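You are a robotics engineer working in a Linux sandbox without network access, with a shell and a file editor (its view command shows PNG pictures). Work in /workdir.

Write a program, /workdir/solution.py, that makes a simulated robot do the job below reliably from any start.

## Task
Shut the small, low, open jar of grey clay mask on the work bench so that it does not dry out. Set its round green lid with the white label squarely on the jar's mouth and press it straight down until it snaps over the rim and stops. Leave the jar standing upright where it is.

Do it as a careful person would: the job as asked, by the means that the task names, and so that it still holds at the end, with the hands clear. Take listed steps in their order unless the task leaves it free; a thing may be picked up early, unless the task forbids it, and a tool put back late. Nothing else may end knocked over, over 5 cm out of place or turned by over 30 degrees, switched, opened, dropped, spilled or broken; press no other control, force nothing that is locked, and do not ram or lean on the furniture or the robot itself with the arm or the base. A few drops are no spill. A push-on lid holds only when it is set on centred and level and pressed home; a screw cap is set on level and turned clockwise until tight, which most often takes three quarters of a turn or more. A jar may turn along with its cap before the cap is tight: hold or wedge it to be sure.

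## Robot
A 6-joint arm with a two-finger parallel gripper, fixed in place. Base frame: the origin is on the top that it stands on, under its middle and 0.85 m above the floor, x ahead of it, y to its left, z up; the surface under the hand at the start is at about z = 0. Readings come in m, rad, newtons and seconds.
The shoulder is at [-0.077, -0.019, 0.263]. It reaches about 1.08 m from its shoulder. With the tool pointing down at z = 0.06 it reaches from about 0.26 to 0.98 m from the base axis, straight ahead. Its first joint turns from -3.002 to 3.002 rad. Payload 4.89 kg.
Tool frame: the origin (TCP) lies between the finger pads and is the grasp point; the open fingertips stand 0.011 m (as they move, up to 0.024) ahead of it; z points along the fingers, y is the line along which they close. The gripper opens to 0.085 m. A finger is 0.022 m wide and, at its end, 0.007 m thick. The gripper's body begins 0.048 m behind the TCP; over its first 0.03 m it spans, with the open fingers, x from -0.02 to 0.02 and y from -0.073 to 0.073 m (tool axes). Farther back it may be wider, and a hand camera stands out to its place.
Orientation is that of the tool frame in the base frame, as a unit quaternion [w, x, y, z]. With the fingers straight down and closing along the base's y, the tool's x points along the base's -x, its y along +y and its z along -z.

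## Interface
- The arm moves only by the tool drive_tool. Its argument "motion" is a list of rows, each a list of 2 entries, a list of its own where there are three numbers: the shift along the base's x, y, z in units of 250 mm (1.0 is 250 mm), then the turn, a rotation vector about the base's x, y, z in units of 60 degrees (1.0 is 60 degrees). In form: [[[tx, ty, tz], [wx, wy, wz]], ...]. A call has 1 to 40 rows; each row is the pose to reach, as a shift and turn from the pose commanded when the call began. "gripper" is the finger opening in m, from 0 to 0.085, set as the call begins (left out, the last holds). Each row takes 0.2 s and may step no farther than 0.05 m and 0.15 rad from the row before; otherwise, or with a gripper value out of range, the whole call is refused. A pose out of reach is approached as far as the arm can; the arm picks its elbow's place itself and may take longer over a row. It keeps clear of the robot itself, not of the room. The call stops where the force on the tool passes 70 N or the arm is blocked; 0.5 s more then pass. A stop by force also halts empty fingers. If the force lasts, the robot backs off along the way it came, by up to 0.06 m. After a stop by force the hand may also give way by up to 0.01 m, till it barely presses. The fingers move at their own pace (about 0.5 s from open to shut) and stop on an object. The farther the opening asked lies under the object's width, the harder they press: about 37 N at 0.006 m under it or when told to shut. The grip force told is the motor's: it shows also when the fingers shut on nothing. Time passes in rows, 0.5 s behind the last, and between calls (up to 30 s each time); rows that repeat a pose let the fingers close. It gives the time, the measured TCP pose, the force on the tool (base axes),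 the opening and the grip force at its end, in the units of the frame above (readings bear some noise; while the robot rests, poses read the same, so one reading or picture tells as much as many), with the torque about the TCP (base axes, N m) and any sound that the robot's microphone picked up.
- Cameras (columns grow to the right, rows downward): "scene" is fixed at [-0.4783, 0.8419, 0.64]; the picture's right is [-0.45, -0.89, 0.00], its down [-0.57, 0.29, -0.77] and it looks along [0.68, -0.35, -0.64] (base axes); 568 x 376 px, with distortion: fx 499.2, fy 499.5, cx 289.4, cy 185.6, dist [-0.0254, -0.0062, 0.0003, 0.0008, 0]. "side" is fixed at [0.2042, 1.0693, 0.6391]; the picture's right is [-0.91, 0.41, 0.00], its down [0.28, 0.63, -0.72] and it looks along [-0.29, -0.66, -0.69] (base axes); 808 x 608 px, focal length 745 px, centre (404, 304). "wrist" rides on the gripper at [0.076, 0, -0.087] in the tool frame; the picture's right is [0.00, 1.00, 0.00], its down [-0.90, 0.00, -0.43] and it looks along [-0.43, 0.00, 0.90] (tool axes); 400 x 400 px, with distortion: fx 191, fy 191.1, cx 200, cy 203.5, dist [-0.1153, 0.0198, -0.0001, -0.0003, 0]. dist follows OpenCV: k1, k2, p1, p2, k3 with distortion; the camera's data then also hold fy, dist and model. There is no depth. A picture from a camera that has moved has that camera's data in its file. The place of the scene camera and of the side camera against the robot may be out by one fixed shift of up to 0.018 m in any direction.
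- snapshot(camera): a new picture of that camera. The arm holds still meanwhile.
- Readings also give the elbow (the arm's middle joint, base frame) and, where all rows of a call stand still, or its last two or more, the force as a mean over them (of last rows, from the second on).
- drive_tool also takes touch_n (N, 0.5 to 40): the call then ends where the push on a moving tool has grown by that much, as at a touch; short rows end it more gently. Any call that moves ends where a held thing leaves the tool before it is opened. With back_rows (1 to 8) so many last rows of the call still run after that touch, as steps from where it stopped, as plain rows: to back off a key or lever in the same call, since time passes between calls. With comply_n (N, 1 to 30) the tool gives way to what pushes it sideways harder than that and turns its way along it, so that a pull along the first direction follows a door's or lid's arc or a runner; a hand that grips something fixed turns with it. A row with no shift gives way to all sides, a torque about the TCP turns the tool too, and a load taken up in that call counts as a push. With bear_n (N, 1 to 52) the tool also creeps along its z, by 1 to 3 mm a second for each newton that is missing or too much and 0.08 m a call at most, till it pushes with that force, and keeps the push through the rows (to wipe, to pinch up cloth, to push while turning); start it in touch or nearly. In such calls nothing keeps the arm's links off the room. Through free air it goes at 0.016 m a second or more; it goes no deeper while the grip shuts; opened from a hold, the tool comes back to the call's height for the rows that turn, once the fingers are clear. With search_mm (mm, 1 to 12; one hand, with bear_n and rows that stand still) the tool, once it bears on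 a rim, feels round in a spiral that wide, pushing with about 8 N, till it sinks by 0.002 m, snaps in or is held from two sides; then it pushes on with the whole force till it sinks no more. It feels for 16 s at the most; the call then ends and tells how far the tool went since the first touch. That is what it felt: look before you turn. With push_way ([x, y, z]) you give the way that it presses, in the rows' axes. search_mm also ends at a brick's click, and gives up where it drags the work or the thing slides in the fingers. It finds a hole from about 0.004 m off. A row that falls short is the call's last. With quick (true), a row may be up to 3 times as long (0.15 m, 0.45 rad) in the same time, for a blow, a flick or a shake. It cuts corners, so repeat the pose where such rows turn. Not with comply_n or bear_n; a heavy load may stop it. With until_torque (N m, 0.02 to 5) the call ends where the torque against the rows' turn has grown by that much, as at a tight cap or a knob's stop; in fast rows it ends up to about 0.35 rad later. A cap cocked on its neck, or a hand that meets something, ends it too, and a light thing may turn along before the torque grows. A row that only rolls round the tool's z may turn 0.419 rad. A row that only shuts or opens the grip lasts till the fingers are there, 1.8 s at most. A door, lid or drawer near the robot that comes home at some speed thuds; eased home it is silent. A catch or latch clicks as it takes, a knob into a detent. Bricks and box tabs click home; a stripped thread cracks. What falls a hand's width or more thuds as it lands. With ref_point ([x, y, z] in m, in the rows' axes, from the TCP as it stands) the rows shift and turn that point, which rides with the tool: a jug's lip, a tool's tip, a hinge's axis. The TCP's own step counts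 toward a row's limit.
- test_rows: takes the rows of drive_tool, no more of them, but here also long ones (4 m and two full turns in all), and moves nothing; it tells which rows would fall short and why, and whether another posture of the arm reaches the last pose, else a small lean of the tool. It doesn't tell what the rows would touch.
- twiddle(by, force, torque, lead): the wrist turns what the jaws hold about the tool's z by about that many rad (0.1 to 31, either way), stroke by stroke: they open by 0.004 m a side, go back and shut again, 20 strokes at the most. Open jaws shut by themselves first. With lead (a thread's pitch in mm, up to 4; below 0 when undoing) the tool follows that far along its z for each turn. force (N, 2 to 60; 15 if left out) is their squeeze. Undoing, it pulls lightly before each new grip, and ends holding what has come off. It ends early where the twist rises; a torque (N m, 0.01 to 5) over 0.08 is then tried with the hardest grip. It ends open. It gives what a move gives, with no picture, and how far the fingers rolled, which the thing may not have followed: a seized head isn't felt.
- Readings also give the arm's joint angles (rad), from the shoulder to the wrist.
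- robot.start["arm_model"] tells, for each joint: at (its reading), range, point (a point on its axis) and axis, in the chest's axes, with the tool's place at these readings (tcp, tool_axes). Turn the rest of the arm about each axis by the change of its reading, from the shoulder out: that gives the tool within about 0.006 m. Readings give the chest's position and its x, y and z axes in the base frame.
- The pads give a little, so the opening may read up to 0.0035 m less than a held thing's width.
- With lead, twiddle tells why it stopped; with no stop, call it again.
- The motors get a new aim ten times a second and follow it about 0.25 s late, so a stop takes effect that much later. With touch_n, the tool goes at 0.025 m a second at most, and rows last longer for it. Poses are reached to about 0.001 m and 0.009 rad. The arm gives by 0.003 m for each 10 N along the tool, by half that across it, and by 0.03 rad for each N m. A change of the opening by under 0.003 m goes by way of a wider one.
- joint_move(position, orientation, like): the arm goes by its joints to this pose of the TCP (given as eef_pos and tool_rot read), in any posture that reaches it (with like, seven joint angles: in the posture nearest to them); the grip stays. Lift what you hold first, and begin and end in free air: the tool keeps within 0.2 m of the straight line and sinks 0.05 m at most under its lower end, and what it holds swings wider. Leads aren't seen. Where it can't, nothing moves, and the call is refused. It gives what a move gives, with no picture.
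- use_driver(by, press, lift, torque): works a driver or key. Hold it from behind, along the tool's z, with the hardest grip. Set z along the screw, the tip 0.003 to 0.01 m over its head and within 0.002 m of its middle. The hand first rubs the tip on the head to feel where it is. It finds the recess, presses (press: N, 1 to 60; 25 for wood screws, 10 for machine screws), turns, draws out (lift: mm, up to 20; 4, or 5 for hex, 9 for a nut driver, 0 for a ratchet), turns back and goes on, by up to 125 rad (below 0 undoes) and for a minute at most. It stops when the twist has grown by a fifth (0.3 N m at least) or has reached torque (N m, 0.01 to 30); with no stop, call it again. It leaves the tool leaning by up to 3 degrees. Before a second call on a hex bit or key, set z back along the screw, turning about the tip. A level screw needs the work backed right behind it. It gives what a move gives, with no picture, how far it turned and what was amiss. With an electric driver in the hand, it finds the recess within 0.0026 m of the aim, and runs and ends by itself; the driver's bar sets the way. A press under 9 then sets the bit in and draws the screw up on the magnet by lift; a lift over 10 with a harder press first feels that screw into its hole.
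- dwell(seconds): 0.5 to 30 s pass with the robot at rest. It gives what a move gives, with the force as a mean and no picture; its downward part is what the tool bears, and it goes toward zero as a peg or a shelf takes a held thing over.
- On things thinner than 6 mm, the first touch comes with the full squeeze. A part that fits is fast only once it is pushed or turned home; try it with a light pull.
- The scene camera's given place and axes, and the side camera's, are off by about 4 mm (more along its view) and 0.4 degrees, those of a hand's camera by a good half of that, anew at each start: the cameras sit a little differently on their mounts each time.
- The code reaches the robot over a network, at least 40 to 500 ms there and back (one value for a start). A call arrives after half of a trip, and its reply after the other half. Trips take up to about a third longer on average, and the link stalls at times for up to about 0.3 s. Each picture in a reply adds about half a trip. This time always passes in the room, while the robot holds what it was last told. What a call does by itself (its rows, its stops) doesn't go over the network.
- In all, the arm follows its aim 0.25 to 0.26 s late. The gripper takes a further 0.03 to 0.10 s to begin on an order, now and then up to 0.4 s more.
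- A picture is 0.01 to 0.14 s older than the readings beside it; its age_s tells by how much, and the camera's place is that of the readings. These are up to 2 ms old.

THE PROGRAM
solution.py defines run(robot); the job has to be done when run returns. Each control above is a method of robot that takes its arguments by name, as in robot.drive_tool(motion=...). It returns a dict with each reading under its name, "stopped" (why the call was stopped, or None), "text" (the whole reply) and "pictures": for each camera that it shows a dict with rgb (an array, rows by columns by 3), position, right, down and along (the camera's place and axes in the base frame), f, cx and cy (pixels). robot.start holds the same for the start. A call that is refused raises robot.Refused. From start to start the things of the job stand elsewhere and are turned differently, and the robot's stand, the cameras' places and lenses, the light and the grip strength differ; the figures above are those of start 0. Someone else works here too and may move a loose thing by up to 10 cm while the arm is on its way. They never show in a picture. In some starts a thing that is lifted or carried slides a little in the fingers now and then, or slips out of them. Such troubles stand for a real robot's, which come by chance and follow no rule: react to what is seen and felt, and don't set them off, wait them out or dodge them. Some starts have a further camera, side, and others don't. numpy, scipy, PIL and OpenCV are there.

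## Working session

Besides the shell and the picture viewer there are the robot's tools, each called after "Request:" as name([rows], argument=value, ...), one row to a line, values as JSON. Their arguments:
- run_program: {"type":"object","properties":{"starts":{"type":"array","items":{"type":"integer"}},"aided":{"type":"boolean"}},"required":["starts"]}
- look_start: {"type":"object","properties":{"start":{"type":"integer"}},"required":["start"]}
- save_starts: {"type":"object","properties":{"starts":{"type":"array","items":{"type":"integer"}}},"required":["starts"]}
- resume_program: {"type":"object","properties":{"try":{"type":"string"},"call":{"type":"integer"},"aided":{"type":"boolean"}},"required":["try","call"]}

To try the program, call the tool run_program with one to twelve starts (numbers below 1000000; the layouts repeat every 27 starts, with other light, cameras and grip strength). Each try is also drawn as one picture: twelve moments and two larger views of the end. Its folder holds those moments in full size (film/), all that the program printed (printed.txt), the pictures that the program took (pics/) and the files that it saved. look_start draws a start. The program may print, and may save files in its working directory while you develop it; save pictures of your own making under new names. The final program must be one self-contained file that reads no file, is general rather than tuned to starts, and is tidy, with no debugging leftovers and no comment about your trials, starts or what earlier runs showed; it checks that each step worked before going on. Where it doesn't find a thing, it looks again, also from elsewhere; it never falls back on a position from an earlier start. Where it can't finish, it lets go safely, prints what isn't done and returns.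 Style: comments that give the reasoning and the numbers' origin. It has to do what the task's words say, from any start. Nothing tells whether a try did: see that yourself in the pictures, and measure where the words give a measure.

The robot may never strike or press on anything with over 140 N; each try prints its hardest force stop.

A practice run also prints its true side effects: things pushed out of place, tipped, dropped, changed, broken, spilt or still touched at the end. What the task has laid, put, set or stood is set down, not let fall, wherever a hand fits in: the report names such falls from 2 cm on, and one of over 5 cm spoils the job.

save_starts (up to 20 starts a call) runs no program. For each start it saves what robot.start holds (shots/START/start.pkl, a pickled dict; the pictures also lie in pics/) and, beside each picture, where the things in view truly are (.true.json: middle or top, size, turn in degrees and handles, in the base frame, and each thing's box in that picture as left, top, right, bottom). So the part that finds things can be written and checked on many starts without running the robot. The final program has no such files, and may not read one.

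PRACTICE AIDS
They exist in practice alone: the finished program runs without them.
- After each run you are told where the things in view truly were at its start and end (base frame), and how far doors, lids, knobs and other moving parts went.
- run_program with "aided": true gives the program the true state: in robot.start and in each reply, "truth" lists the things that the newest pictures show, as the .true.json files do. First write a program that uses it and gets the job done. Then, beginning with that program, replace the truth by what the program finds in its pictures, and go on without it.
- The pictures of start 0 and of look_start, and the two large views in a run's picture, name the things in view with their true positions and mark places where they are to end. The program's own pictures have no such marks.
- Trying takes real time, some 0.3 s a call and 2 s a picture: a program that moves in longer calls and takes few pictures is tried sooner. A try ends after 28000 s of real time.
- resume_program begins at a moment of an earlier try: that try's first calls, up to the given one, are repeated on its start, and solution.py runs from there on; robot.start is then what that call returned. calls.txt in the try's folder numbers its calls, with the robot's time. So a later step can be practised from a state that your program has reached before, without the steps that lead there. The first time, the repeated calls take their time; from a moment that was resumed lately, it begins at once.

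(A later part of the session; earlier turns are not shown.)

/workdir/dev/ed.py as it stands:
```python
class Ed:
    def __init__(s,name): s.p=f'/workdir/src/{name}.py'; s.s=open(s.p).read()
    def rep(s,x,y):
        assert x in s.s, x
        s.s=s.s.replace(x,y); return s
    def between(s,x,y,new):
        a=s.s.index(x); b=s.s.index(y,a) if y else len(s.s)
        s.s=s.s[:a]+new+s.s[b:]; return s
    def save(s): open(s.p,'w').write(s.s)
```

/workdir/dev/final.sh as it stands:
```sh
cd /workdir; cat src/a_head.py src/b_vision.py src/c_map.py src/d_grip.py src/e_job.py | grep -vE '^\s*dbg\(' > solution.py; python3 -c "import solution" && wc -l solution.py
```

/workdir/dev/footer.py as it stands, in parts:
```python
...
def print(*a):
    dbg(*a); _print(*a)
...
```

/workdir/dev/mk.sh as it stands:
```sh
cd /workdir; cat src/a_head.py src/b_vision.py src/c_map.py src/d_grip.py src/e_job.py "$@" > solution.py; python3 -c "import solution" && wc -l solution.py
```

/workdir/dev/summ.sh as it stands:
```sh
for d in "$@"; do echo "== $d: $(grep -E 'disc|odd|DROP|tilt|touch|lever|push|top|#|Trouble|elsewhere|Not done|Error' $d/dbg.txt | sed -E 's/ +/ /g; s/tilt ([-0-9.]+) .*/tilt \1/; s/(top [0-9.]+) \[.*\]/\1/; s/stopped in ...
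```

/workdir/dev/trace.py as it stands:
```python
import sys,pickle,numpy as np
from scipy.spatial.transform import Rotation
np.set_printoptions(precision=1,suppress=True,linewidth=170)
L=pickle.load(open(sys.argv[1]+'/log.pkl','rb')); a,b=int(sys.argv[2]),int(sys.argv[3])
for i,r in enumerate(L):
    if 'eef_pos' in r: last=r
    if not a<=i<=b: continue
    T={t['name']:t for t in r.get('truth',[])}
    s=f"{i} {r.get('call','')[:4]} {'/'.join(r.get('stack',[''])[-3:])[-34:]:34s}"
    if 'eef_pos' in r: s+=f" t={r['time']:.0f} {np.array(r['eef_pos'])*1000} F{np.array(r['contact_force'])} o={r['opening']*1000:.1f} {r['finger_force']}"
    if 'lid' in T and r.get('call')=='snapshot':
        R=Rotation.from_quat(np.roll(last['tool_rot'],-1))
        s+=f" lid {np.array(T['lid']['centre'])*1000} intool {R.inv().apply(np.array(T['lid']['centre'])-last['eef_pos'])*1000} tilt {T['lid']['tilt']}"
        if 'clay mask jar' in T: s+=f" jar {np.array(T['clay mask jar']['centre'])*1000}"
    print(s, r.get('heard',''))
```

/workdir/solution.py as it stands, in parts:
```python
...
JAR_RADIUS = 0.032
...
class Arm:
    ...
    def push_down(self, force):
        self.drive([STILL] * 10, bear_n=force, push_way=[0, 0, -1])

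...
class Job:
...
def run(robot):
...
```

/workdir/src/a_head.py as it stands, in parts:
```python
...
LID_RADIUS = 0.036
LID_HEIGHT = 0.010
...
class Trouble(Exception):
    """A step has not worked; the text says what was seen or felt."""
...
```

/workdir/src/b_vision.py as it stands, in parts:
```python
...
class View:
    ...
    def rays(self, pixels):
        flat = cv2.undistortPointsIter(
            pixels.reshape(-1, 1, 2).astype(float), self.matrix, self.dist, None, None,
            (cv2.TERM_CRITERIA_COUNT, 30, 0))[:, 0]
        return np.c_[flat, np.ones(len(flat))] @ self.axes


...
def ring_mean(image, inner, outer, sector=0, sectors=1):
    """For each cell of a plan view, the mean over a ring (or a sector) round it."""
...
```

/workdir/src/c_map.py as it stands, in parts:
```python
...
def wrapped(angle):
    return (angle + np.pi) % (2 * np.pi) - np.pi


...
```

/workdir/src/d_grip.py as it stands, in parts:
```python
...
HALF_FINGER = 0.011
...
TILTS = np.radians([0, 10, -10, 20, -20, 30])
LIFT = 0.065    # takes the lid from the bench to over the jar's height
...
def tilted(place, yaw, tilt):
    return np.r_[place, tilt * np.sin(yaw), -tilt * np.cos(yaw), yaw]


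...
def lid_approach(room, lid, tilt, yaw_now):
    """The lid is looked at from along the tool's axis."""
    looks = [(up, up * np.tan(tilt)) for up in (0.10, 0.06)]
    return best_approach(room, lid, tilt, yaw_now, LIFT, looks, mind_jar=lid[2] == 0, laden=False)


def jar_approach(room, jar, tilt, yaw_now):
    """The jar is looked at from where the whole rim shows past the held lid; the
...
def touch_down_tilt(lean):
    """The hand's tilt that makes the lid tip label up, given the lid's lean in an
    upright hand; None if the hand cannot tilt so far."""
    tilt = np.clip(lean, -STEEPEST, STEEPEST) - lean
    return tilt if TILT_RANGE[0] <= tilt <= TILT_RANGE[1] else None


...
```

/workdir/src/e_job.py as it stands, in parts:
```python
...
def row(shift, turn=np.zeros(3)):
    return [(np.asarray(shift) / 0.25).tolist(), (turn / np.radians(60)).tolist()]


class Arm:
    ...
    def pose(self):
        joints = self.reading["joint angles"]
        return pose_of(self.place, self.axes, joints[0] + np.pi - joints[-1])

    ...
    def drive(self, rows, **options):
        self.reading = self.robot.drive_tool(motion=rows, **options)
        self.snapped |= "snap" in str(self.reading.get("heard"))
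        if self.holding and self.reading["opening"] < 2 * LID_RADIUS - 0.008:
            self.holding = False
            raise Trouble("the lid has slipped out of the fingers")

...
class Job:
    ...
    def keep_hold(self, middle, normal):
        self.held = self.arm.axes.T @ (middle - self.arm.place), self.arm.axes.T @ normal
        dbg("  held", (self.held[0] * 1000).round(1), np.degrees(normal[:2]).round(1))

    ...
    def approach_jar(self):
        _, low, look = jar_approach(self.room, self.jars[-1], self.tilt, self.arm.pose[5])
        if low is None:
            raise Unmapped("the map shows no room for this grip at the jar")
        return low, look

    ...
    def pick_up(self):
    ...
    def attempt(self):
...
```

```bash
cd /workdir && python3 - <<'E'
import sys; sys.path.insert(0,'dev')
from ed import Ed
e=Ed('a_head')
e.rep('''   the shut fingertips, draw back and check the result.

''','''   the shut fingertips, check the result and draw back.

A step that has not worked raises Trouble. The lid is then laid down, looked for
afresh and, if it has fallen on its edge or its back, turned label up again.

''').save()
e=Ed('b_vision')
e.rep('''    return np.sqrt(np.maximum(1.5 * ring_mean(green, 0, 0.036) - 6 * ring_mean(green, 0.06, 0.075), 0))
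''','''    within, around = ring_mean(green, 0, LID_RADIUS), ring_mean(green, 0.06, 0.075)
    return np.sqrt(np.maximum(1.5 * within - 6 * around, 0))
''').rep('''    def rays(self, pixels):
''','''    def rays(self, pixels):
        """The directions, in base axes, in which pixels look."""
''').save()
e=Ed('d_grip')
e.rep('''    off_middle = np.sign(tilt) * (HALF_FINGER - 0.0015 / max(abs(np.sin(tilt)), 0.0015 / HALF_FINGER))
''','''    from_corner = 0.0015 / max(abs(np.sin(tilt)), 0.0015 / HALF_FINGER)
    off_middle = np.sign(tilt) * (HALF_FINGER - from_corner)
''').rep('''    merits = [min(lid_approach(room, lid, tilt, yaw_now)[0], jar_approach(room, jar, tilt, yaw_now)[0])
              - 0.023 * abs(tilt) for tilt in TILTS]
''','''    merits = [min(lid_approach(room, lid, tilt, yaw_now)[0],
                  jar_approach(room, jar, tilt, yaw_now)[0]) - 0.023 * abs(tilt) for tilt in TILTS]
''').rep('''                merit = (min(gap, 0.025) + (touch_down_tilt(lean - tilt) is not None)
                         - 0.03 * abs(beside) - 0.002 * abs(lean - tilt) - 0.0015 * abs(yaw - yaw_now))
''','''                turns_up = touch_down_tilt(lean - tilt) is not None
                merit = (turns_up + min(gap, 0.025) - 0.03 * abs(beside)
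                         - 0.002 * abs(lean - tilt) - 0.0015 * abs(yaw - yaw_now))
''').rep('''        lean = wrapped(np.arctan2(-ahead, normal[2]) - 1) + 1
''','''        # Upside down counts as +pi, the side on which the hand can tilt farther.
        lean = wrapped(np.arctan2(-ahead, normal[2]) - 1) + 1
''').rep('''    return TILTS[np.argmax(merits)]



''','''    return TILTS[np.argmax(merits)]


''').rep('''ODD_LIFT = 0.09
''','''ODD_LIFT = 0.09     # LIFT, and the part of a lid on edge that hangs under the fingers
''').rep('''def tilted(place, yaw, tilt):
''','''def tilted(place, yaw, tilt):
    """The pose with the hand tilted about the line along which it closes."""
''').save()
e=Ed('e_job')
e.rep('''        self.drive([row(pose[:3] - self.place, turn) for pose, turn in zip(poses, turns)], **options)
''','''        rows = [row(pose[:3] - self.place, turn) for pose, turn in zip(poses, turns)]
        self.drive(rows, **options)
''').rep('''        for scores_of, height, reach in [(lid_scores, LID_HEIGHT, 1.0)] + [(green_scores, 0.02, 0.3)] * 3:
''','''        # First a lid that lies label up anywhere, then up to three green patches near by.
        kinds = [(lid_scores, LID_HEIGHT, 1.0)] + [(green_scores, 0.02, 0.3)] * 3
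        for scores_of, height, reach in kinds:
''').rep('''def row(shift, turn=np.zeros(3)):
''','''def row(shift, turn=np.zeros(3)):
    """A row of drive_tool, in its units."""
''').rep('''class Job:

''','''class Job:
    """What is known of the bench so far, and the steps of the work."""

''').rep('''    def pick_up(self):
''','''    def pick_up(self):
        """Grip the lid, measure how it sits in the fingers, and lift it."""
''').rep('''    def attempt(self):
''','''    def attempt(self):
        """Do the job from the state that things are in."""
''').rep('''    def approach_jar(self):
''','''    def approach_jar(self):
        """The poses that seat the lid and that show the rim, for the present tilt."""
''').rep('''    def keep_hold(self, middle, normal):
''','''    def keep_hold(self, middle, normal):
        """Note how the lid sits in the fingers."""
''').rep('''    def drive(self, rows, **options):
''','''    def drive(self, rows, **options):
        """Run rows, listening for the snap and watching for the loss of the lid."""
''').rep('''        self.holding = False
        self.snapped = False
''','''        self.holding = False
        self.snapped = False    # the microphone has heard the lid go over the rim
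''').rep('''        self.jar_lost = True
        self.surveys = 0
        self.needs_survey = True
        self.points = self.eye = self.room = None
''','''        self.jar_lost = True
        self.surveys = 0
        self.needs_survey = True
        self.points = self.eye = None   # what the last survey saw, and from where
        self.room = None
''')
e.save()
E
awk 'length>100{print FILENAME":"FNR": "length": "$0}' src/*.py | grep -v 'dbg('; sh dev/mk.sh dev/footer.py; cat dev/moved.py; python3 - <<'E'
print([ (n, n%27) for n in range(3000,3003)])
E
```

```text
1401 solution.py
import sys,pickle,numpy as np
for d in sys.argv[1:]:
    try: L=pickle.load(open(d+'/log.pkl','rb'))
    except Exception: continue
    last={}; out=[]; gripped=False
    for i,r in enumerate(L):
        if 'pick_up' in r.get('stack',[]): gripped=True
        for t in r.get('truth',[]):
            if 'centre' not in t or t['centre'][2]>0.5: continue
            c=np.array(t['centre']); n=t['name']
            if n in last and np.linalg.norm(c-last[n][0])>0.006 and not (n=='lid' and gripped):
                out.append(f"{n} {last[n][0].round(3)}@{last[n][1]} -> {c.round(3)}@{i} {r.get('stack',[''])[-3:]}")
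            last[n]=(c,i)
    if out: print(d,out)
[(3000, 3), (3001, 4), (3002, 5)]
```

Request:
run_program(starts=[2008,3000,3001,3002,3003,3004,3005,3006,3007,3008,3009,3010], aided=true)

```text
start 2008: the program ran to its end; ended at 143 s after 75 calls; force stops 0; side effects: none; picture: runs/022_start2008/film.png
truly, at the start (base frame, m): clay mask jar middle [0.379, 0.522, 0.025], turned 78.0 degrees; measuring jug middle [0.29, 0.33, 0.073], turned -120.0 degrees; washing up bowl middle [0.4, 0.0, 0.075], turned -90.0 degrees; bottle brush middle [0.175, 0.0, 0.032], turned -88.0 degrees; open refill pouch middle [0.25, 0.52, 0.126], turned 82.0 degrees; plastic tumbler middle [0.47, 0.47, 0.046], turned -90.0 degrees
truly, at the end (base frame, m): clay mask jar middle [0.381, 0.522, 0.025], turned 79.0 degrees; lid middle [0.381, 0.522, 0.048], turned -81.0 degrees; open refill pouch middle [0.25, 0.52, 0.126], turned 82.0 degrees; plastic tumbler middle [0.47, 0.47, 0.046], turned -90.0 degrees; measuring jug middle [0.29, 0.33, 0.073], turned -120.0 degrees; vial cap middle [0.557, 0.65, 0.054], turned -90.0 degrees; oil vial middle [0.557, 0.65, 0.029], turned -90.0 degrees; trigger middle [0.24, 0.716, 0.238], turned to -0.0 degrees (shut 0.0, open 19.0); spray nozzle middle [0.24, 0.702, 0.27], turned to 90.0 degrees (shut 0.0, open 90.0); spray bottle middle [0.24, 0.75, 0.119], turned -90.0 degrees; spray head middle [0.24, 0.749, 0.149], turned -90.0 degrees; funnel middle [0.4, 0.87, 0.063], turned -90.0 degrees; middle bench drawer middle [0.072, 0.58, -0.138], slid to 0.0 (shut 0.0, open 0.34)
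truly, parts that move: spray nozzle turns from 0 (shut) to 90 (open) degrees: 90 at the start, 90 to 90 on the way, 90 at the end; trigger turns from 0 (shut) to 19 (open) degrees: -0 at the start, -0 to -0 on the way, -0 at the end; shower gel bottle flip lid turns from 0 (shut) to 150 (open) degrees: -0 at the start, -0 to -0 on the way, -0 at the end; junior shampoo bottle flip lid turns from 0 (shut) to 150 (open) degrees: -0 at the start, -0 to -0 on the way, -0 at the end; middle bench drawer slides from 0 (shut) to 340 (open) mm: 0 at the start, 0 to 0 on the way, 0 at the end
The jar is shut.

start 3000: the program ran to its end; ended at 110 s after 68 calls; force stops 0; side effects: none; picture: runs/022_start3000/film.png
truly, at the start (base frame, m): clay mask jar middle [0.109, 0.501, 0.025], turned 65.0 degrees
truly, at the end (base frame, m): clay mask jar middle [0.109, 0.502, 0.025], turned 65.0 degrees; lid middle [0.109, 0.502, 0.048], turned -96.0 degrees; open refill pouch middle [0.25, 0.57, 0.126], turned 82.0 degrees; measuring jug middle [0.29, 0.38, 0.073], turned -120.0 degrees; spray nozzle middle [0.24, 0.752, 0.27], turned to 90.0 degrees (shut 0.0, open 90.0); trigger middle [0.24, 0.767, 0.238], turned to -0.0 degrees (shut 0.0, open 19.0); spray head middle [0.24, 0.8, 0.149], turned -90.0 degrees; spray bottle middle [0.24, 0.8, 0.119], turned -90.0 degrees; vial cap middle [0.42, 0.662, 0.054], turned -90.0 degrees; middle bench drawer middle [0.071, 0.63, -0.138], slid to 0.0 (shut 0.0, open 0.34); oil vial middle [0.42, 0.662, 0.029], turned -90.0 degrees; plastic tumbler middle [0.47, 0.52, 0.046], turned -90.0 degrees
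truly, parts that move: spray nozzle turns from 0 (shut) to 90 (open) degrees: 90 at the start, 90 to 90 on the way, 90 at the end; trigger turns from 0 (shut) to 19 (open) degrees: -0 at the start, -0 to -0 on the way, -0 at the end; shower gel bottle flip lid turns from 0 (shut) to 150 (open) degrees: -0 at the start, -0 to -0 on the way, -0 at the end; junior shampoo bottle flip lid turns from 0 (shut) to 150 (open) degrees: -0 at the start, -0 to -0 on the way, -0 at the end; middle bench drawer slides from 0 (shut) to 340 (open) mm: 0 at the start, 0 to 0 on the way, 0 at the end; left bench drawer slides from 0 (shut) to 340 (open) mm: 0 at the start, 0 to 0 on the way, 0 at the end; right bench drawer slides from 0 (shut) to 340 (open) mm: 0 at the start, 0 to 0 on the way, 0 at the end
The jar is shut.

start 3001: the program ran to its end; ended at 133 s after 86 calls; force stops 0; side effects: none; picture: runs/022_start3001/film.png
truly, at the start (base frame, m): clay mask jar middle [-0.009, 0.555, 0.025], turned -155.0 degrees; spray nozzle middle [0.24, 0.802, 0.27], turned to 90.0 degrees (shut 0.0, open 90.0); open refill pouch middle [0.25, 0.62, 0.126], turned 82.0 degrees; trigger middle [0.24, 0.816, 0.238], turned to -0.0 degrees (shut 0.0, open 19.0); lid middle [0.02, 0.87, 0.005], turned -90.0 degrees; spray head middle [0.24, 0.849, 0.149], turned -90.0 degrees; spray bottle middle [0.24, 0.85, 0.119], turned -90.0 degrees
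truly, at the end (base frame, m): clay mask jar middle [-0.008, 0.555, 0.025], turned -155.0 degrees; lid middle [-0.008, 0.555, 0.048], turned -63.0 degrees; open refill pouch middle [0.25, 0.62, 0.126], turned 82.0 degrees; spray nozzle middle [0.24, 0.802, 0.27], turned to 90.0 degrees (shut 0.0, open 90.0); trigger middle [0.24, 0.816, 0.238], turned to -0.0 degrees (shut 0.0, open 19.0); measuring jug middle [0.29, 0.43, 0.073], turned -120.0 degrees; spray head middle [0.24, 0.849, 0.149], turned -90.0 degrees; middle bench drawer middle [0.072, 0.68, -0.138], slid to 0.0 (shut 0.0, open 0.34); spray bottle middle [0.24, 0.85, 0.119], turned -90.0 degrees
truly, parts that move: spray nozzle turns from 0 (shut) to 90 (open) degrees: 90 at the start, 90 to 90 on the way, 90 at the end; trigger turns from 0 (shut) to 19 (open) degrees: -0 at the start, -0 to -0 on the way, -0 at the end; middle bench drawer slides from 0 (shut) to 340 (open) mm: 0 at the start, 0 to 0 on the way, 0 at the end; left bench drawer slides from 0 (shut) to 340 (open) mm: 0 at the start, 0 to 0 on the way, 0 at the end
Trouble: the lid has slipped out of the fingers.
The jar is shut.

start 3002: the program ran to its end; ended at 117 s after 70 calls; force stops 0; side effects: none; picture: runs/022_start3002/film.png
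truly, at the start (base frame, m): clay mask jar middle [0.048, 0.501, 0.025], turned -177.0 degrees; open refill pouch middle [0.25, 0.57, 0.126], turned 82.0 degrees; measuring jug middle [0.29, 0.38, 0.073], turned -120.0 degrees
truly, at the end (base frame, m): clay mask jar middle [0.048, 0.502, 0.025], turned -177.0 degrees; lid middle [0.048, 0.502, 0.048], turned -92.0 degrees; open refill pouch middle [0.25, 0.57, 0.126], turned 82.0 degrees; spray nozzle middle [0.24, 0.752, 0.27], turned to 90.0 degrees (shut 0.0, open 90.0); measuring jug middle [0.29, 0.38, 0.073], turned -120.0 degrees; trigger middle [0.24, 0.766, 0.238], turned to -0.0 degrees (shut 0.0, open 19.0); spray head middle [0.24, 0.799, 0.149], turned -90.0 degrees; spray bottle middle [0.24, 0.8, 0.119], turned -90.0 degrees; middle bench drawer middle [0.072, 0.63, -0.138], slid to 0.0 (shut 0.0, open 0.34); vial cap middle [0.369, 0.7, 0.054], turned -90.0 degrees; oil vial middle [0.369, 0.7, 0.029], turned -90.0 degrees
truly, parts that move: spray nozzle turns from 0 (shut) to 90 (open) degrees: 90 at the start, 90 to 90 on the way, 90 at the end; trigger turns from 0 (shut) to 19 (open) degrees: -0 at the start, -0 to -0 on the way, -0 at the end; shower gel bottle flip lid turns from 0 (shut) to 150 (open) degrees: -0 at the start, -0 to -0 on the way, -0 at the end; junior shampoo bottle flip lid turns from 0 (shut) to 150 (open) degrees: -0 at the start, -0 to -0 on the way, -0 at the end; middle bench drawer slides from 0 (shut) to 340 (open) mm: 0 at the start, 0 to 0 on the way, 0 at the end; right bench drawer slides from 0 (shut) to 340 (open) mm: 0 at the start, 0 to 0 on the way, 0 at the end
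The jar is shut.

start 3003: the program ran to its end; ended at 123 s after 68 calls; force stops 0; side effects: none; picture: runs/022_start3003/film.png
truly, at the start (base frame, m): clay mask jar middle [0.118, 0.579, 0.025], turned 123.0 degrees; spray nozzle middle [0.24, 0.752, 0.27], turned to 90.0 degrees (shut 0.0, open 90.0); trigger middle [0.24, 0.766, 0.238], turned to -0.0 degrees (shut 0.0, open 19.0); open refill pouch middle [0.25, 0.57, 0.126], turned 82.0 degrees; spray head middle [0.24, 0.799, 0.149], turned -90.0 degrees; spray bottle middle [0.24, 0.8, 0.119], turned -90.0 degrees; measuring jug middle [0.29, 0.38, 0.073], turned -120.0 degrees; plastic tumbler middle [0.47, 0.52, 0.046], turned -90.0 degrees; vial cap middle [0.528, 0.7, 0.054], turned -90.0 degrees; oil vial middle [0.528, 0.7, 0.029], turned -90.0 degrees
truly, at the end (base frame, m): clay mask jar middle [0.119, 0.58, 0.025], turned 123.0 degrees; lid middle [0.119, 0.58, 0.048], turned -90.0 degrees; open refill pouch middle [0.25, 0.57, 0.126], turned 82.0 degrees; spray nozzle middle [0.24, 0.752, 0.27], turned to 90.0 degrees (shut 0.0, open 90.0); trigger middle [0.24, 0.766, 0.238], turned to -0.0 degrees (shut 0.0, open 19.0); spray head middle [0.24, 0.799, 0.149], turned -90.0 degrees; spray bottle middle [0.24, 0.8, 0.119], turned -90.0 degrees; measuring jug middle [0.29, 0.38, 0.073], turned -120.0 degrees; middle bench drawer middle [0.072, 0.63, -0.138], slid to 0.0 (shut 0.0, open 0.34); plastic tumbler middle [0.47, 0.52, 0.046], turned -90.0 degrees
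truly, parts that move: spray nozzle turns from 0 (shut) to 90 (open) degrees: 90 at the start, 90 to 90 on the way, 90 at the end; trigger turns from 0 (shut) to 19 (open) degrees: -0 at the start, -0 to -0 on the way, -0 at the end; shower gel bottle flip lid turns from 0 (shut) to 150 (open) degrees: -0 at the start, -0 to -0 on the way, -0 at the end; junior shampoo bottle flip lid turns from 0 (shut) to 150 (open) degrees: -0 at the start, -0 to -0 on the way, -0 at the end; middle bench drawer slides from 0 (shut) to 340 (open) mm: 0 at the start, 0 to 0 on the way, 0 at the end; left bench drawer slides from 0 (shut) to 340 (open) mm: 0 at the start, 0 to 0 on the way, 0 at the end
The jar is shut.

start 3004: the program ran to its end; ended at 117 s after 70 calls; force stops 0; side effects: none; picture: runs/022_start3004/film.png
truly, at the start (base frame, m): clay mask jar middle [0.752, 0.051, 0.025], turned -52.0 degrees; spray nozzle middle [0.552, -0.24, 0.27], turned to 90.0 degrees (shut 0.0, open 90.0); trigger middle [0.567, -0.24, 0.238], turned to -0.0 degrees (shut 0.0, open 19.0); spray head middle [0.6, -0.24, 0.149], turned -180.0 degrees; spray bottle middle [0.6, -0.24, 0.119], turned -180.0 degrees; open refill pouch middle [0.37, -0.25, 0.126], turned -8.0 degrees; vial cap middle [0.586, -0.42, 0.054], turned -180.0 degrees; oil vial middle [0.586, -0.42, 0.029], turned -180.0 degrees; funnel middle [0.72, -0.4, 0.063], turned -180.0 degrees; plastic tumbler middle [0.32, -0.47, 0.046], turned -180.0 degrees; measuring jug middle [0.18, -0.29, 0.073], turned 150.0 degrees; lid middle [0.62, -0.02, 0.005], turned -180.0 degrees; scouring sponge middle [0.8, -0.21, 0.015]
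truly, at the end (base frame, m): clay mask jar middle [0.753, 0.052, 0.025], turned -52.0 degrees; lid middle [0.753, 0.052, 0.048], turned 151.0 degrees; spray head middle [0.6, -0.24, 0.149], turned -180.0 degrees; scouring sponge middle [0.8, -0.21, 0.015]; trigger middle [0.567, -0.24, 0.238], turned to -0.0 degrees (shut 0.0, open 19.0); spray nozzle middle [0.552, -0.24, 0.27], turned to 90.0 degrees (shut 0.0, open 90.0); spray bottle middle [0.6, -0.24, 0.119], turned -180.0 degrees; left bench drawer middle [0.957, -0.071, -0.138], slid to 0.0 (shut 0.0, open 0.34)
truly, parts that move: spray nozzle turns from 0 (shut) to 90 (open) degrees: 90 at the start, 90 to 90 on the way, 90 at the end; trigger turns from 0 (shut) to 19 (open) degrees: -0 at the start, -0 to -0 on the way, -0 at the end; middle bench drawer slides from 0 (shut) to 340 (open) mm: 0 at the start, 0 to 0 on the way, 0 at the end; left bench drawer slides from 0 (shut) to 340 (open) mm: 0 at the start, 0 to 0 on the way, 0 at the end
The jar is shut.

start 3005: the program ran to its end; ended at 118 s after 74 calls; force stops 0; side effects: none; picture: runs/022_start3005/film.png
truly, at the start (base frame, m): clay mask jar middle [0.128, 0.467, 0.025], turned 40.0 degrees; measuring jug middle [0.29, 0.38, 0.073], turned -120.0 degrees; open refill pouch middle [0.25, 0.57, 0.126], turned 82.0 degrees; plastic tumbler middle [0.47, 0.52, 0.046], turned -90.0 degrees; washing up bowl middle [0.4, 0.05, 0.075], turned -90.0 degrees; bottle brush middle [0.175, 0.05, 0.032], turned -88.0 degrees; spray nozzle middle [0.24, 0.752, 0.27], turned to 90.0 degrees (shut 0.0, open 90.0); trigger middle [0.24, 0.767, 0.238], turned to -0.0 degrees (shut 0.0, open 19.0)
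truly, at the end (base frame, m): clay mask jar middle [0.128, 0.468, 0.025], turned 40.0 degrees; lid middle [0.128, 0.468, 0.048], turned -101.0 degrees; open refill pouch middle [0.25, 0.57, 0.126], turned 82.0 degrees; measuring jug middle [0.29, 0.38, 0.073], turned -120.0 degrees; spray nozzle middle [0.24, 0.752, 0.27], turned to 90.0 degrees (shut 0.0, open 90.0); trigger middle [0.24, 0.767, 0.238], turned to -0.0 degrees (shut 0.0, open 19.0); spray head middle [0.24, 0.8, 0.149], turned -90.0 degrees; spray bottle middle [0.24, 0.8, 0.119], turned -90.0 degrees; plastic tumbler middle [0.47, 0.52, 0.046], turned -90.0 degrees; middle bench drawer middle [0.071, 0.63, -0.138], slid to 0.0 (shut 0.0, open 0.34)
truly, parts that move: spray nozzle turns from 0 (shut) to 90 (open) degrees: 90 at the start, 90 to 90 on the way, 90 at the end; trigger turns from 0 (shut) to 19 (open) degrees: -0 at the start, -0 to -0 on the way, -0 at the end; shower gel bottle flip lid turns from 0 (shut) to 150 (open) degrees: -0 at the start, -0 to -0 on the way, -0 at the end; junior shampoo bottle flip lid turns from 0 (shut) to 150 (open) degrees: -0 at the start, -0 to -0 on the way, -0 at the end; middle bench drawer slides from 0 (shut) to 340 (open) mm: 0 at the start, 0 to 0 on the way, 0 at the end; left bench drawer slides from 0 (shut) to 340 (open) mm: 0 at the start, 0 to 0 on the way, 0 at the end; right bench drawer slides from 0 (shut) to 340 (open) mm: 0 at the start, 0 to 0 on the way, 0 at the end
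The jar is shut.

start 3006: the program ran to its end; ended at 129 s after 89 calls; force stops 0; side effects: none; picture: runs/022_start3006/film.png
truly, at the start (base frame, m): clay mask jar middle [0.371, 0.641, 0.025], turned -134.0 degrees; spray nozzle middle [0.24, 0.702, 0.27], turned to 90.0 degrees (shut 0.0, open 90.0); open refill pouch middle [0.25, 0.52, 0.126], turned 82.0 degrees; trigger middle [0.24, 0.716, 0.238], turned to -0.0 degrees (shut 0.0, open 19.0); spray head middle [0.24, 0.749, 0.149], turned -90.0 degrees; spray bottle middle [0.24, 0.75, 0.119], turned -90.0 degrees; measuring jug middle [0.29, 0.33, 0.073], turned -120.0 degrees; lid middle [0.02, 0.77, 0.005], turned -90.0 degrees
truly, at the end (base frame, m): clay mask jar middle [0.372, 0.643, 0.025], turned -134.0 degrees; lid middle [0.372, 0.643, 0.048], turned -151.0 degrees; open refill pouch middle [0.25, 0.52, 0.126], turned 82.0 degrees; spray bottle middle [0.24, 0.75, 0.119], turned -90.0 degrees; vial cap middle [0.555, 0.65, 0.054], turned -90.0 degrees; oil vial middle [0.555, 0.65, 0.029], turned -90.0 degrees; plastic tumbler middle [0.47, 0.47, 0.046], turned -90.0 degrees; spray nozzle middle [0.24, 0.702, 0.27], turned to 90.0 degrees (shut 0.0, open 90.0); spray head middle [0.24, 0.749, 0.149], turned -90.0 degrees; funnel middle [0.4, 0.87, 0.063], turned -90.0 degrees; measuring jug middle [0.29, 0.33, 0.073], turned -120.0 degrees; scouring sponge middle [0.21, 0.95, 0.015]; soap dish middle [0.53, 0.97, 0.012], turned -90.0 degrees
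truly, parts that move: spray nozzle turns from 0 (shut) to 90 (open) degrees: 90 at the start, 90 to 90 on the way, 90 at the end; trigger turns from 0 (shut) to 19 (open) degrees: -0 at the start, -0 to -0 on the way, -0 at the end; shower gel bottle flip lid turns from 0 (shut) to 150 (open) degrees: -0 at the start, -0 to -0 on the way, -0 at the end; junior shampoo bottle flip lid turns from 0 (shut) to 150 (open) degrees: -0 at the start, -0 to -0 on the way, -0 at the end
Trouble: the lid has slipped out of the fingers.
The jar is shut.

start 3007: the program ran to its end; ended at 140 s after 84 calls; force stops 0; side effects: none; picture: runs/022_start3007/film.png
truly, at the start (base frame, m): clay mask jar middle [0.379, 0.522, 0.025], turned 78.0 degrees; measuring jug middle [0.29, 0.33, 0.073], turned -120.0 degrees; washing up bowl middle [0.4, 0.0, 0.075], turned -90.0 degrees; bottle brush middle [0.175, 0.0, 0.032], turned -88.0 degrees; open refill pouch middle [0.25, 0.52, 0.126], turned 82.0 degrees; plastic tumbler middle [0.47, 0.47, 0.046], turned -90.0 degrees
truly, at the end (base frame, m): clay mask jar middle [0.38, 0.523, 0.025], turned 78.0 degrees; lid middle [0.38, 0.523, 0.048], turned -73.0 degrees; open refill pouch middle [0.25, 0.52, 0.126], turned 82.0 degrees; plastic tumbler middle [0.47, 0.47, 0.046], turned -90.0 degrees; measuring jug middle [0.29, 0.33, 0.073], turned -120.0 degrees; vial cap middle [0.557, 0.65, 0.054], turned -90.0 degrees; oil vial middle [0.557, 0.65, 0.029], turned -90.0 degrees; trigger middle [0.24, 0.716, 0.238], turned to -0.0 degrees (shut 0.0, open 19.0); spray bottle middle [0.24, 0.75, 0.119], turned -90.0 degrees; spray nozzle middle [0.24, 0.702, 0.27], turned to 90.0 degrees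 (shut 0.0, open 90.0); spray head middle [0.24, 0.749, 0.149], turned -90.0 degrees; funnel middle [0.4, 0.87, 0.063], turned -90.0 degrees; middle bench drawer middle [0.072, 0.58, -0.138], slid to 0.0 (shut 0.0, open 0.34)
truly, parts that move: spray nozzle turns from 0 (shut) to 90 (open) degrees: 90 at the start, 90 to 90 on the way, 90 at the end; trigger turns from 0 (shut) to 19 (open) degrees: -0 at the start, -0 to -0 on the way, -0 at the end; shower gel bottle flip lid turns from 0 (shut) to 150 (open) degrees: -0 at the start, -0 to -0 on the way, -0 at the end; junior shampoo bottle flip lid turns from 0 (shut) to 150 (open) degrees: -0 at the start, -0 to -0 on the way, -0 at the end; middle bench drawer slides from 0 (shut) to 340 (open) mm: 0 at the start, 0 to 0 on the way, 0 at the end
The jar is shut.

start 3008: the program ran to its end; ended at 130 s after 86 calls; force stops 0; side effects: none; picture: runs/022_start3008/film.png
truly, at the start (base frame, m): clay mask jar middle [0.107, 0.713, 0.025], turned -141.0 degrees; open refill pouch middle [0.25, 0.57, 0.126], turned 82.0 degrees; spray nozzle middle [0.24, 0.752, 0.27], turned to 90.0 degrees (shut 0.0, open 90.0); trigger middle [0.24, 0.766, 0.238], turned to -0.0 degrees (shut 0.0, open 19.0); spray head middle [0.24, 0.799, 0.149], turned -90.0 degrees; measuring jug middle [0.29, 0.38, 0.073], turned -120.0 degrees; spray bottle middle [0.24, 0.8, 0.119], turned -90.0 degrees; lid middle [0.02, 0.82, 0.005], turned -90.0 degrees; middle bench drawer middle [0.072, 0.63, -0.138], slid to 0.0 (shut 0.0, open 0.34)
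truly, at the end (base frame, m): clay mask jar middle [0.107, 0.715, 0.025], turned -141.0 degrees; spray nozzle middle [0.24, 0.752, 0.27], turned to 90.0 degrees (shut 0.0, open 90.0); trigger middle [0.24, 0.766, 0.238], turned to -0.0 degrees (shut 0.0, open 19.0); spray head middle [0.24, 0.799, 0.149], turned -90.0 degrees; lid middle [0.107, 0.715, 0.048], turned -88.0 degrees; spray bottle middle [0.24, 0.8, 0.119], turned -90.0 degrees; open refill pouch middle [0.25, 0.57, 0.126], turned 82.0 degrees; scouring sponge middle [0.21, 1.0, 0.015]; middle bench drawer middle [0.072, 0.63, -0.138], slid to 0.0 (shut 0.0, open 0.34); vial cap middle [0.42, 0.646, 0.054], turned -90.0 degrees; oil vial middle [0.42, 0.646, 0.029], turned -90.0 degrees; measuring jug middle [0.29, 0.38, 0.073], turned -120.0 degrees; funnel middle [0.4, 0.92, 0.063], turned -90.0 degrees
truly, parts that move: spray nozzle turns from 0 (shut) to 90 (open) degrees: 90 at the start, 90 to 90 on the way, 90 at the end; trigger turns from 0 (shut) to 19 (open) degrees: -0 at the start, -0 to -0 on the way, -0 at the end; middle bench drawer slides from 0 (shut) to 340 (open) mm: 0 at the start, 0 to 0 on the way, 0 at the end; shower gel bottle flip lid turns from 0 (shut) to 150 (open) degrees: -0 at the start, -0 to -0 on the way, -0 at the end; junior shampoo bottle flip lid turns from 0 (shut) to 150 (open) degrees: -0 at the start, -0 to -0 on the way, -0 at the end; left bench drawer slides from 0 (shut) to 340 (open) mm: 0 at the start, 0 to 0 on the way, 0 at the end
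The jar is shut.

start 3009: the program ran to its end; ended at 109 s after 68 calls; force stops 0; side effects: none; picture: runs/022_start3009/film.png
truly, at the start (base frame, m): clay mask jar middle [0.159, 0.637, 0.025], turned -111.0 degrees
truly, at the end (base frame, m): clay mask jar middle [0.158, 0.638, 0.025], turned -112.0 degrees; open refill pouch middle [0.25, 0.62, 0.126], turned 82.0 degrees; lid middle [0.158, 0.638, 0.048], turned -118.0 degrees; spray nozzle middle [0.24, 0.802, 0.27], turned to 90.0 degrees (shut 0.0, open 90.0); trigger middle [0.24, 0.817, 0.238], turned to -0.0 degrees (shut 0.0, open 19.0); spray head middle [0.24, 0.85, 0.149], turned -90.0 degrees; spray bottle middle [0.24, 0.85, 0.119], turned -90.0 degrees; measuring jug middle [0.29, 0.43, 0.073], turned -120.0 degrees; vial cap middle [0.42, 0.689, 0.054], turned -90.0 degrees; oil vial middle [0.42, 0.689, 0.029], turned -90.0 degrees; middle bench drawer middle [0.071, 0.68, -0.138], slid to 0.0 (shut 0.0, open 0.34); plastic tumbler middle [0.47, 0.57, 0.046], turned -90.0 degrees
truly, parts that move: spray nozzle turns from 0 (shut) to 90 (open) degrees: 90 at the start, 90 to 90 on the way, 90 at the end; trigger turns from 0 (shut) to 19 (open) degrees: -0 at the start, -0 to -0 on the way, -0 at the end; shower gel bottle flip lid turns from 0 (shut) to 150 (open) degrees: -0 at the start, -0 to -0 on the way, -0 at the end; middle bench drawer slides from 0 (shut) to 340 (open) mm: 0 at the start, 0 to 0 on the way, 0 at the end
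The jar is shut.

start 3010: the program ran to its end; ended at 126 s after 71 calls; force stops 0; side effects: none; picture: runs/022_start3010/film.png
truly, at the start (base frame, m): clay mask jar middle [0.115, 0.48, 0.025], turned 160.0 degrees; open refill pouch middle [0.25, 0.57, 0.126], turned 82.0 degrees; spray nozzle middle [0.24, 0.752, 0.27], turned to 90.0 degrees (shut 0.0, open 90.0); trigger middle [0.24, 0.766, 0.238], turned to -0.0 degrees (shut 0.0, open 19.0); spray head middle [0.24, 0.799, 0.149], turned -90.0 degrees; measuring jug middle [0.29, 0.38, 0.073], turned -120.0 degrees; spray bottle middle [0.24, 0.8, 0.119], turned -90.0 degrees; lid middle [0.02, 0.82, 0.005], turned -90.0 degrees
truly, at the end (base frame, m): clay mask jar middle [0.115, 0.482, 0.025], turned 160.0 degrees; lid middle [0.115, 0.482, 0.048], turned -91.0 degrees; open refill pouch middle [0.25, 0.57, 0.126], turned 82.0 degrees; measuring jug middle [0.29, 0.38, 0.073], turned -120.0 degrees; spray nozzle middle [0.24, 0.752, 0.27], turned to 90.0 degrees (shut 0.0, open 90.0); trigger middle [0.24, 0.766, 0.238], turned to -0.0 degrees (shut 0.0, open 19.0); spray head middle [0.24, 0.799, 0.149], turned -90.0 degrees; spray bottle middle [0.24, 0.8, 0.119], turned -90.0 degrees; middle bench drawer middle [0.072, 0.63, -0.138], slid to 0.0 (shut 0.0, open 0.34); plastic tumbler middle [0.47, 0.52, 0.046], turned -90.0 degrees
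truly, parts that move: spray nozzle turns from 0 (shut) to 90 (open) degrees: 90 at the start, 90 to 90 on the way, 90 at the end; trigger turns from 0 (shut) to 19 (open) degrees: -0 at the start, -0 to -0 on the way, -0 at the end; shower gel bottle flip lid turns from 0 (shut) to 150 (open) degrees: -0 at the start, -0 to -0 on the way, -0 at the end; junior shampoo bottle flip lid turns from 0 (shut) to 150 (open) degrees: -0 at the start, -0 to -0 on the way, -0 at the end; middle bench drawer slides from 0 (shut) to 340 (open) mm: 0 at the start, 0 to 0 on the way, 0 at the end; left bench drawer slides from 0 (shut) to 340 (open) mm: 0 at the start, 0 to 0 on the way, 0 at the end; right bench drawer slides from 0 (shut) to 340 (open) mm: 0 at the start, 0 to 0 on the way, 0 at the end
The jar is shut.
```

```bash
cd /workdir; sh dev/summ.sh runs/022_* | cut -c1-520; python3 dev/moved.py runs/022_*; python3 - <<'E'
import pickle,glob,numpy as np
for d in sorted(glob.glob('/workdir/runs/022_*')):
    L=pickle.load(open(d+'/log.pkl','rb'))
    for i,r in enumerate(L):
        if 'left the tool' in str(r.get('stopped')): print(d[-9:],i,r['stack'][-4:],np.round(r['eef_pos'],3))
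E
```

```text
== runs/022_start2008:  35 tilt 0.0| 61 # 61 snap the force on the tool changed by as much as was asked| 61 touch True [-0.1 -0.8 43.8]| 62 push [ 0.8 0.1 40.1] True| 70 top 0.052 True|
== runs/022_start3000:  34 tilt 0.0| 54 touch True [-0.2 0.5 44.6]| 55 # 55 snap None| 55 push [-0.3 0.6 43.5] True| 63 top 0.0518 True|
== runs/022_start3001:  34 tilt 0.0| 47 # 47 None the held thing left the tool| 47 Trouble: the lid has slipped out of the fingers.| 50 tilt 0.0| 72 touch True [ 0.8 -0.5 44.3]| 73 # 73 snap None| 73 push [ 1. 0.3 43.2] True| 81 top 0.0522 True|
== runs/022_start3002:  34 tilt 0.0| 56 touch True [ 0.2 0.5 44.5]| 57 # 57 snap None| 57 push [ 0.2 0.4 43.1] True| 65 top 0.0519 True|
== runs/022_start3003:  34 tilt 0.0| 53 touch True [-0. 0.4 47.8]| 54 # 54 snap None| 54 lever [16.1 -9.7] [ 0.3 1.1 42.8] [-0.8, 0.5, 7.8]| 55 push [ 0.4 1.4 42.7] True| 63 top 0.0523 True|
== runs/022_start3004:  34 tilt 0.0| 56 touch True [-0.6 0. 45. ]| 57 # 57 snap None| 57 push [ 0.5 -0. 43.8] True| 65 top 0.0521 True|
== runs/022_start3005:  35 tilt 0.0| 59 touch True [ 0.1 -0.5 48.2]| 60 # 60 snap None| 60 lever [-0.9 5.7] [ 0.4 -0. 43.2] [0.2, -2.8, 10.6]| 61 push [ 0.4 0.3 43. ] True| 69 top 0.0519 True|
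== runs/022_start3006:  34 tilt -10.0| 46 Trouble: the lid has slipped out of the fingers.| 49 tilt -10.0| 75 touch True [ 0.1 -0.6 44.8]| 76 # 76 snap None| 76 push [ 0.4 -0.1 43.4] True| 84 top 0.0519 True|
== runs/022_start3007:  35 tilt 0.0| 60 touch True [-0.4 0.1 48.8]| 61 lever [-23. 17.] [ 0. 0.3 48.3] [-2.0, -0.1, 10.1]| 70 touch True [-0.3 0.8 44.1]| 71 # 71 snap None| 71 push [-0.2 0.9 42.9] True| 79 top 0.0519 True|
== runs/022_start3008:  34 tilt -10.0| 58 touch True [-0.8 0.5 49.2]| 59 lever [ 23.5 -19.3] [-0.5 1. 48.7] [-1.1, -2.5, 9.1]| 72 touch True [ 0. -0.3 44.9]| 73 # 73 snap None| 73 push [-0.1 0.9 43.8] True| 81 top 0.0519 True|
== runs/022_start3009:  34 tilt -10.0| 53 touch True [-0. 0.2 47.8]| 54 # 54 snap None| 54 lever [-13.8 -14.1] [-0.4 1.2 43.5] [0.2, -2.6, 8.4]| 55 push [-0.4 1.5 43.4] True| 63 top 0.0521 True|
== runs/022_start3010:  34 tilt 0.0| 57 # 57 snap the force on the tool changed by as much as was asked| 57 touch True [ 0. 0.2 44.1]| 58 push [ 0.7 1.2 43.2] True| 66 top 0.0519 True|
start3001 47 ['fly', 'move', 'follow', 'drive'] [0.035 0.721 0.089]
```

```bash
cd /workdir && python3 dev/trace.py runs/022_start3006 42 50 | cut -c1-190; python3 - <<'E'
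import pickle,glob,numpy as np
# where in the job have unprovoked slips occurred, and how many tries had one
n=0;k=0
for d in sorted(glob.glob('/workdir/runs/01[34]_*')+glob.glob('/workdir/runs/02[0-2]_*')):
    L=pickle.load(open(d+'/log.pkl','rb')); n+=1
    prev=None; out=[]
    for i,r in enumerate(L):
        if 'opening' in r:
            if prev is not None and 0.064<prev['opening']<0.075 and r['opening']<0.06 and 'gripper' not in r['args']:
                out.append((i,r['stack'][-4],'z %.3f'%r['eef_pos'][2],'grip %.0f'%prev['finger_force'],bool(r.get('stopped'))))
            prev=r
    if out: k+=1; print(d[-13:],out)
print(k,n)
E
```

```text
42 driv feel_down/nudge/drive              t=67 [ 19.7 769.7  12.7] F[ 0.5 -0.8  0.9] o=85.5 0.0 
43 driv close_on/nudge/drive               t=68 [ 19.9 769.2  17.2] F[ 0.3 -0.3  1.1] o=85.5 0.0 
44 driv close_on/grip/drive                t=69 [ 19.9 769.2  17.9] F[ 0.9 -1.2  2.3] o=71.3 35.5 
45 snap attempt/pick_up/view               lid [ 20. 769.   5.] intool [ 2.2 -0.2 12.7] tilt 0 jar [371. 641.  25.] 
46 driv move/follow/drive                  t=71 [ 18.9 769.9  82.9] F[ 0.1 -0.3 -1.2] o=60.3 0.1 
47 driv let_go/grip/drive                  t=73 [ 18.9 769.8  82.7] F[0.9 0.5 0.1] o=85.2 0.0 
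48 driv move/follow/drive                  t=74 [ 19.5 769.2  96.4] F[-0.9  0.3  0.7] o=85.2 0.1 
49 snap spots_lid/see_lid/view             lid [ 21. 778.   5.] intool [13.3  8.3 90.5] tilt 0 jar [371. 641.  25.] 
50 driv move/follow/drive                  t=78 [  2.8 781.  116.6] F[ 0.   0.1 -0.1] o=85.2 0.1 
s/013_start13 [(46, 'go_to_jar', 'z 0.097', 'grip 29', True)]
s/013_start21 [(45, 'attempt', 'z 0.077', 'grip 23', True)]
014_start1003 [(46, 'go_to_jar', 'z 0.090', 'grip 21', True)]
014_start1008 [(48, 'go_to_jar', 'z 0.178', 'grip 22', True)]
022_start3001 [(47, 'fly', 'z 0.089', 'grip 31', True)]
5 50
```

```bash
cd /workdir && python3 - <<'E'
import sys; sys.path.insert(0,'dev')
from ed import Ed
e=Ed('e_job')
e.rep('''OPEN = 0.085
''','''OPEN = 0.085
TOUCH = 3       # N; the force reading's noise is about 1
''').rep('touch_n=3)','touch_n=TOUCH)')
e.rep('''        if self.holding and self.reading["opening"] < 2 * LID_RADIUS - 0.008:
''','''        # The pads give by up to 0.0035; twice that means that nothing is between them.
        if self.holding and self.reading["opening"] < 2 * LID_RADIUS - 0.008:
''')
e.rep('''        # The pads give by up to 0.0035.
        if not -0.005''','''        if not -0.005''')
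e.rep('''        count = int(np.pi / 2 * max(''','''        # The longest row, in the middle, stays under the limits of 0.05 m and 0.15 rad.
        count = int(np.pi / 2 * max(''')
e.rep('''OVER_ALL = 0.35     # a TCP height that clears bottles and pouches, which are under 0.3
''','''OVER_ALL = 0.35     # a TCP height that clears bottles and pouches, which are under 0.3
LIGHT_PUSH = 10     # N; about what a centred lid needs to snap
GRIP_PUSH = 18      # N; about what a weak grip bears before the lid slides in it
HOME_PUSHES = (28, 45)  # N, by the fingertips; the harder is a third of what is allowed
''').rep('arm.push_down(10)','arm.push_down(LIGHT_PUSH)').rep('arm.push_down(18)','arm.push_down(GRIP_PUSH)').rep('for force in (28, 45):','for force in HOME_PUSHES:')
e.rep('''np.linalg.norm(lever) > 0.012:''','''np.linalg.norm(lever) > JAR_RADIUS / 3:''')
e.rep('''                home = proud < 0.0003
''','''                home = proud < 0.0003   # a quarter of the snap's travel
''')
e.rep('''        """Print what goes wrong within, and carry on behind it."""
        try:
            yield
        except (Trouble, self.arm.robot.Refused) as trouble:''','''        """Print what goes wrong within, and carry on behind it. A ValueError is
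        how a fit to a useless picture fails."""
        try:
            yield
        except (Trouble, ValueError, self.arm.robot.Refused) as trouble:''')
e.rep('''def run(robot):
    job = Job(robot)
''','''def run(robot):
    """Try the job up to eight times, letting go safely after each try that fails."""
    job = Job(robot)
''').rep("Try the job up to eight times, letting go safely after each try that fails.","Shut the jar. After a mishap, let go safely and begin again from what is seen.")
e.save()
e=Ed('b_vision')
e.rep('''        if scores[best] > 0.45:
''','''        if scores[best] > 0.45:     # about half of the thing shows
''').save()
E
sh dev/final.sh; grep -nE 'dbg|truth|pickle|open\(' solution.py; grep -niE '#.*(start|trial|tried|earlier|run )' solution.py; awk 'length>100{print FNR": "length}' solution.py; python3 - <<'E'
import ast,re
s=open('/workdir/solution.py').read(); t=ast.parse(s)
names=[n.name for n in ast.walk(t) if isinstance(n,(ast.FunctionDef,ast.ClassDef))]+[x.id for n in t.body if isinstance(n,ast.Assign) for y in n.targets for x in ast.walk(y) if isinstance(x,ast.Name)]+[a.asname or a.name for n in t.body if isinstance(n,(ast.Import,ast.ImportFrom)) for a in n.names]
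print('unused',[n for n in names if len(re.findall(r'\b'+n+r'\b',s))<2])
for f in ast.walk(t):
    if isinstance(f,ast.FunctionDef):
        st={x.id for x in ast.walk(f) if isinstance(x,ast.Name) and isinstance(x.ctx,ast.Store)}; ld={x.id for x in ast.walk(f) if isinstance(x,ast.Name) and isinstance(x.ctx,ast.Load)}
        if st-ld-{'_'}: print(f.name,st-ld)
print(re.findall(r'\n\n\n\n.*',s))
E
sed -n '/def push_on/,$p' solution.py
```

```text
1355 solution.py
298:    # An outline fits a lean to either side, so start from leans all round.
415:# The arm, from robot.start["arm_model"].
unused []
[]
    def push_on(self):
        """Lower the lid by touch and push it; True if it has gone over the rim."""
        arm = self.arm
        over_rim = (SHUT_HEIGHT + JAR_HEIGHT) / 2
        touched = arm.feel_down(self.lid_in_hand[2] - SHUT_HEIGHT + 0.004)
        if not touched:
            return False
        if self.lid_in_hand[2] > over_rim:
            # Its edge stands on the rim, on the side to which it must go. A hard push
            # would cock it and drag the jar; a light one seats it or shows that side.
            arm.push_down(LIGHT_PUSH)
            lever = arm.lever(self.lid_in_hand)
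            if self.lid_in_hand[2] > over_rim and np.linalg.norm(lever) > JAR_RADIUS / 3:
                # The lid finds its seat from about 0.001 off.
                self.aim += 0.0012 * lever / np.linalg.norm(lever)
                return arm.snapped
        arm.push_down(GRIP_PUSH)
        if not arm.snapped:
            self.see_held_lid(arm.view())
        return arm.snapped or self.lid_in_hand[2] < over_rim

    def set_on(self):
        """Put the lid on the jar, let go and lift the hand off."""
        arm = self.arm
        for _ in range(6):
            self.go_to_jar()
            self.level_over_jar(SHUT_HEIGHT + HOVER)
            for _ in range(3):
                tilt = self.tilt
                self.level_over_jar(JAR_HEIGHT + 0.010)
                self.see_held_lid(arm.view())
                if self.tilt == tilt:
                    break
            self.centre_lid(JAR_HEIGHT + 0.003)
            if self.push_on():
                arm.grip(OPEN)
            arm.move(shifted(arm.pose, HOVER), 0.02)
            if not arm.holding:
                return
        raise Trouble("the lid does not go over the rim")

    def press_home(self):
        """Press on the middle of a lid that lies in its seat; True if it is home then."""
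        arm = self.arm
        middle = self.see_lid()
        # On the rim its lower edge would be at the jar's full height.
        if abs(middle[2] - SHUT_HEIGHT) > 0.004:
            return False
        arm.grip(0.0)
        depth = tip_depth(TIPS_SHUT, self.tilt)
        corner = arm.axes @ [-HALF_FINGER * np.sign(self.tilt), 0, TIPS_SHUT]
        arm.nudge((middle - arm.place - corner) * [1, 1, 0])
        home = False
        if arm.feel_down(arm.place[2] - depth - LABEL_TOP + 0.004):
            for force in HOME_PUSHES:
                arm.push_down(force)
                proud = arm.place[2] - depth - LABEL_TOP
                home = proud < 0.0003   # a quarter of the snap's travel
                # A cocked lid stands 0.003 proud, and more force would only jam it.
                if home and arm.snapped or proud > 0.002:
                    break
        arm.move(shifted(arm.pose, 0.02), 0.02)
        arm.grip(OPEN)
        middle = self.see_lid()
        return home and abs(middle[2] - SHUT_HEIGHT) < 0.004

    def draw_back(self):
        """Take the hand up along its own axis, as far as there is room."""
        pose = self.arm.pose
        way = [shifted(pose, up, up * np.tan(self.tilt)) for up in np.arange(0.0, 0.15, 0.01)]
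        gaps = self.room.clearance(way, mind_jar=False)
        self.arm.move(way[np.cumprod(gaps >= min(gaps[0], 0.025)).sum() - 1], 0.02)

    def let_go(self):
        """Lay a held lid down where it was taken, and lift the open hand off."""
        arm = self.arm
        if arm.holding and self.spot is not None and not arm.snapped:
            low = lid_approach(self.room, self.spot, self.tilt, arm.pose[5])[1]
            if low is not None:
                with self.reporting():
                    self.fly(shifted(low, LIFT))
        with self.reporting():
            while arm.holding and self.lid_in_hand[2] > 0 and not arm.feel_down(0.1):
                pass
        with self.reporting():
            arm.grip(OPEN)
            arm.move(shifted(arm.pose, max(0.0, 0.095 - arm.place[2])), 0.02)

    def attempt(self):
        """Do the job from the state that things are in."""
        if self.room is None:
            self.first_look()
        if self.needs_survey:
            self.survey()
        else:
            self.look_again()
        self.go_to_lid()
        on_jar = self.lids[-1][2] > 0
        if not (on_jar and self.press_home()):
            if on_jar and self.arm.snapped:
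                # A lid that has snapped would take the jar along if it were lifted.
                raise Trouble("the lid has snapped on, but it does not feel home")
            self.pick_up()
            self.set_on()
            if not self.press_home():
                raise Trouble("the lid is not home")

    @contextlib.contextmanager
    def reporting(self):
        """Print what goes wrong within, and carry on behind it. A ValueError is
        how a fit to a useless picture fails."""
        try:
            yield
        except (Trouble, ValueError, self.arm.robot.Refused) as trouble:
            print(f"Trouble: {trouble}.")
            self.needs_survey |= isinstance(trouble, Unmapped)


def run(robot):
    """Shut the jar. After a mishap, let go safely and begin again from what is seen."""
    job = Job(robot)
    for _ in range(8):
        with job.reporting():
            job.attempt()
            break
        job.let_go()
    else:
        print("Not done: the lid is not pressed home on the jar.")
        return
    with job.reporting():
        job.draw_back()
    print("The jar is shut.")
```

```bash
cd /workdir && cp solution.py dev/final_v1.py && md5sum solution.py
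```

```text
4c70618678ebbbf606fc3d8c0f4fdd4b  solution.py
```

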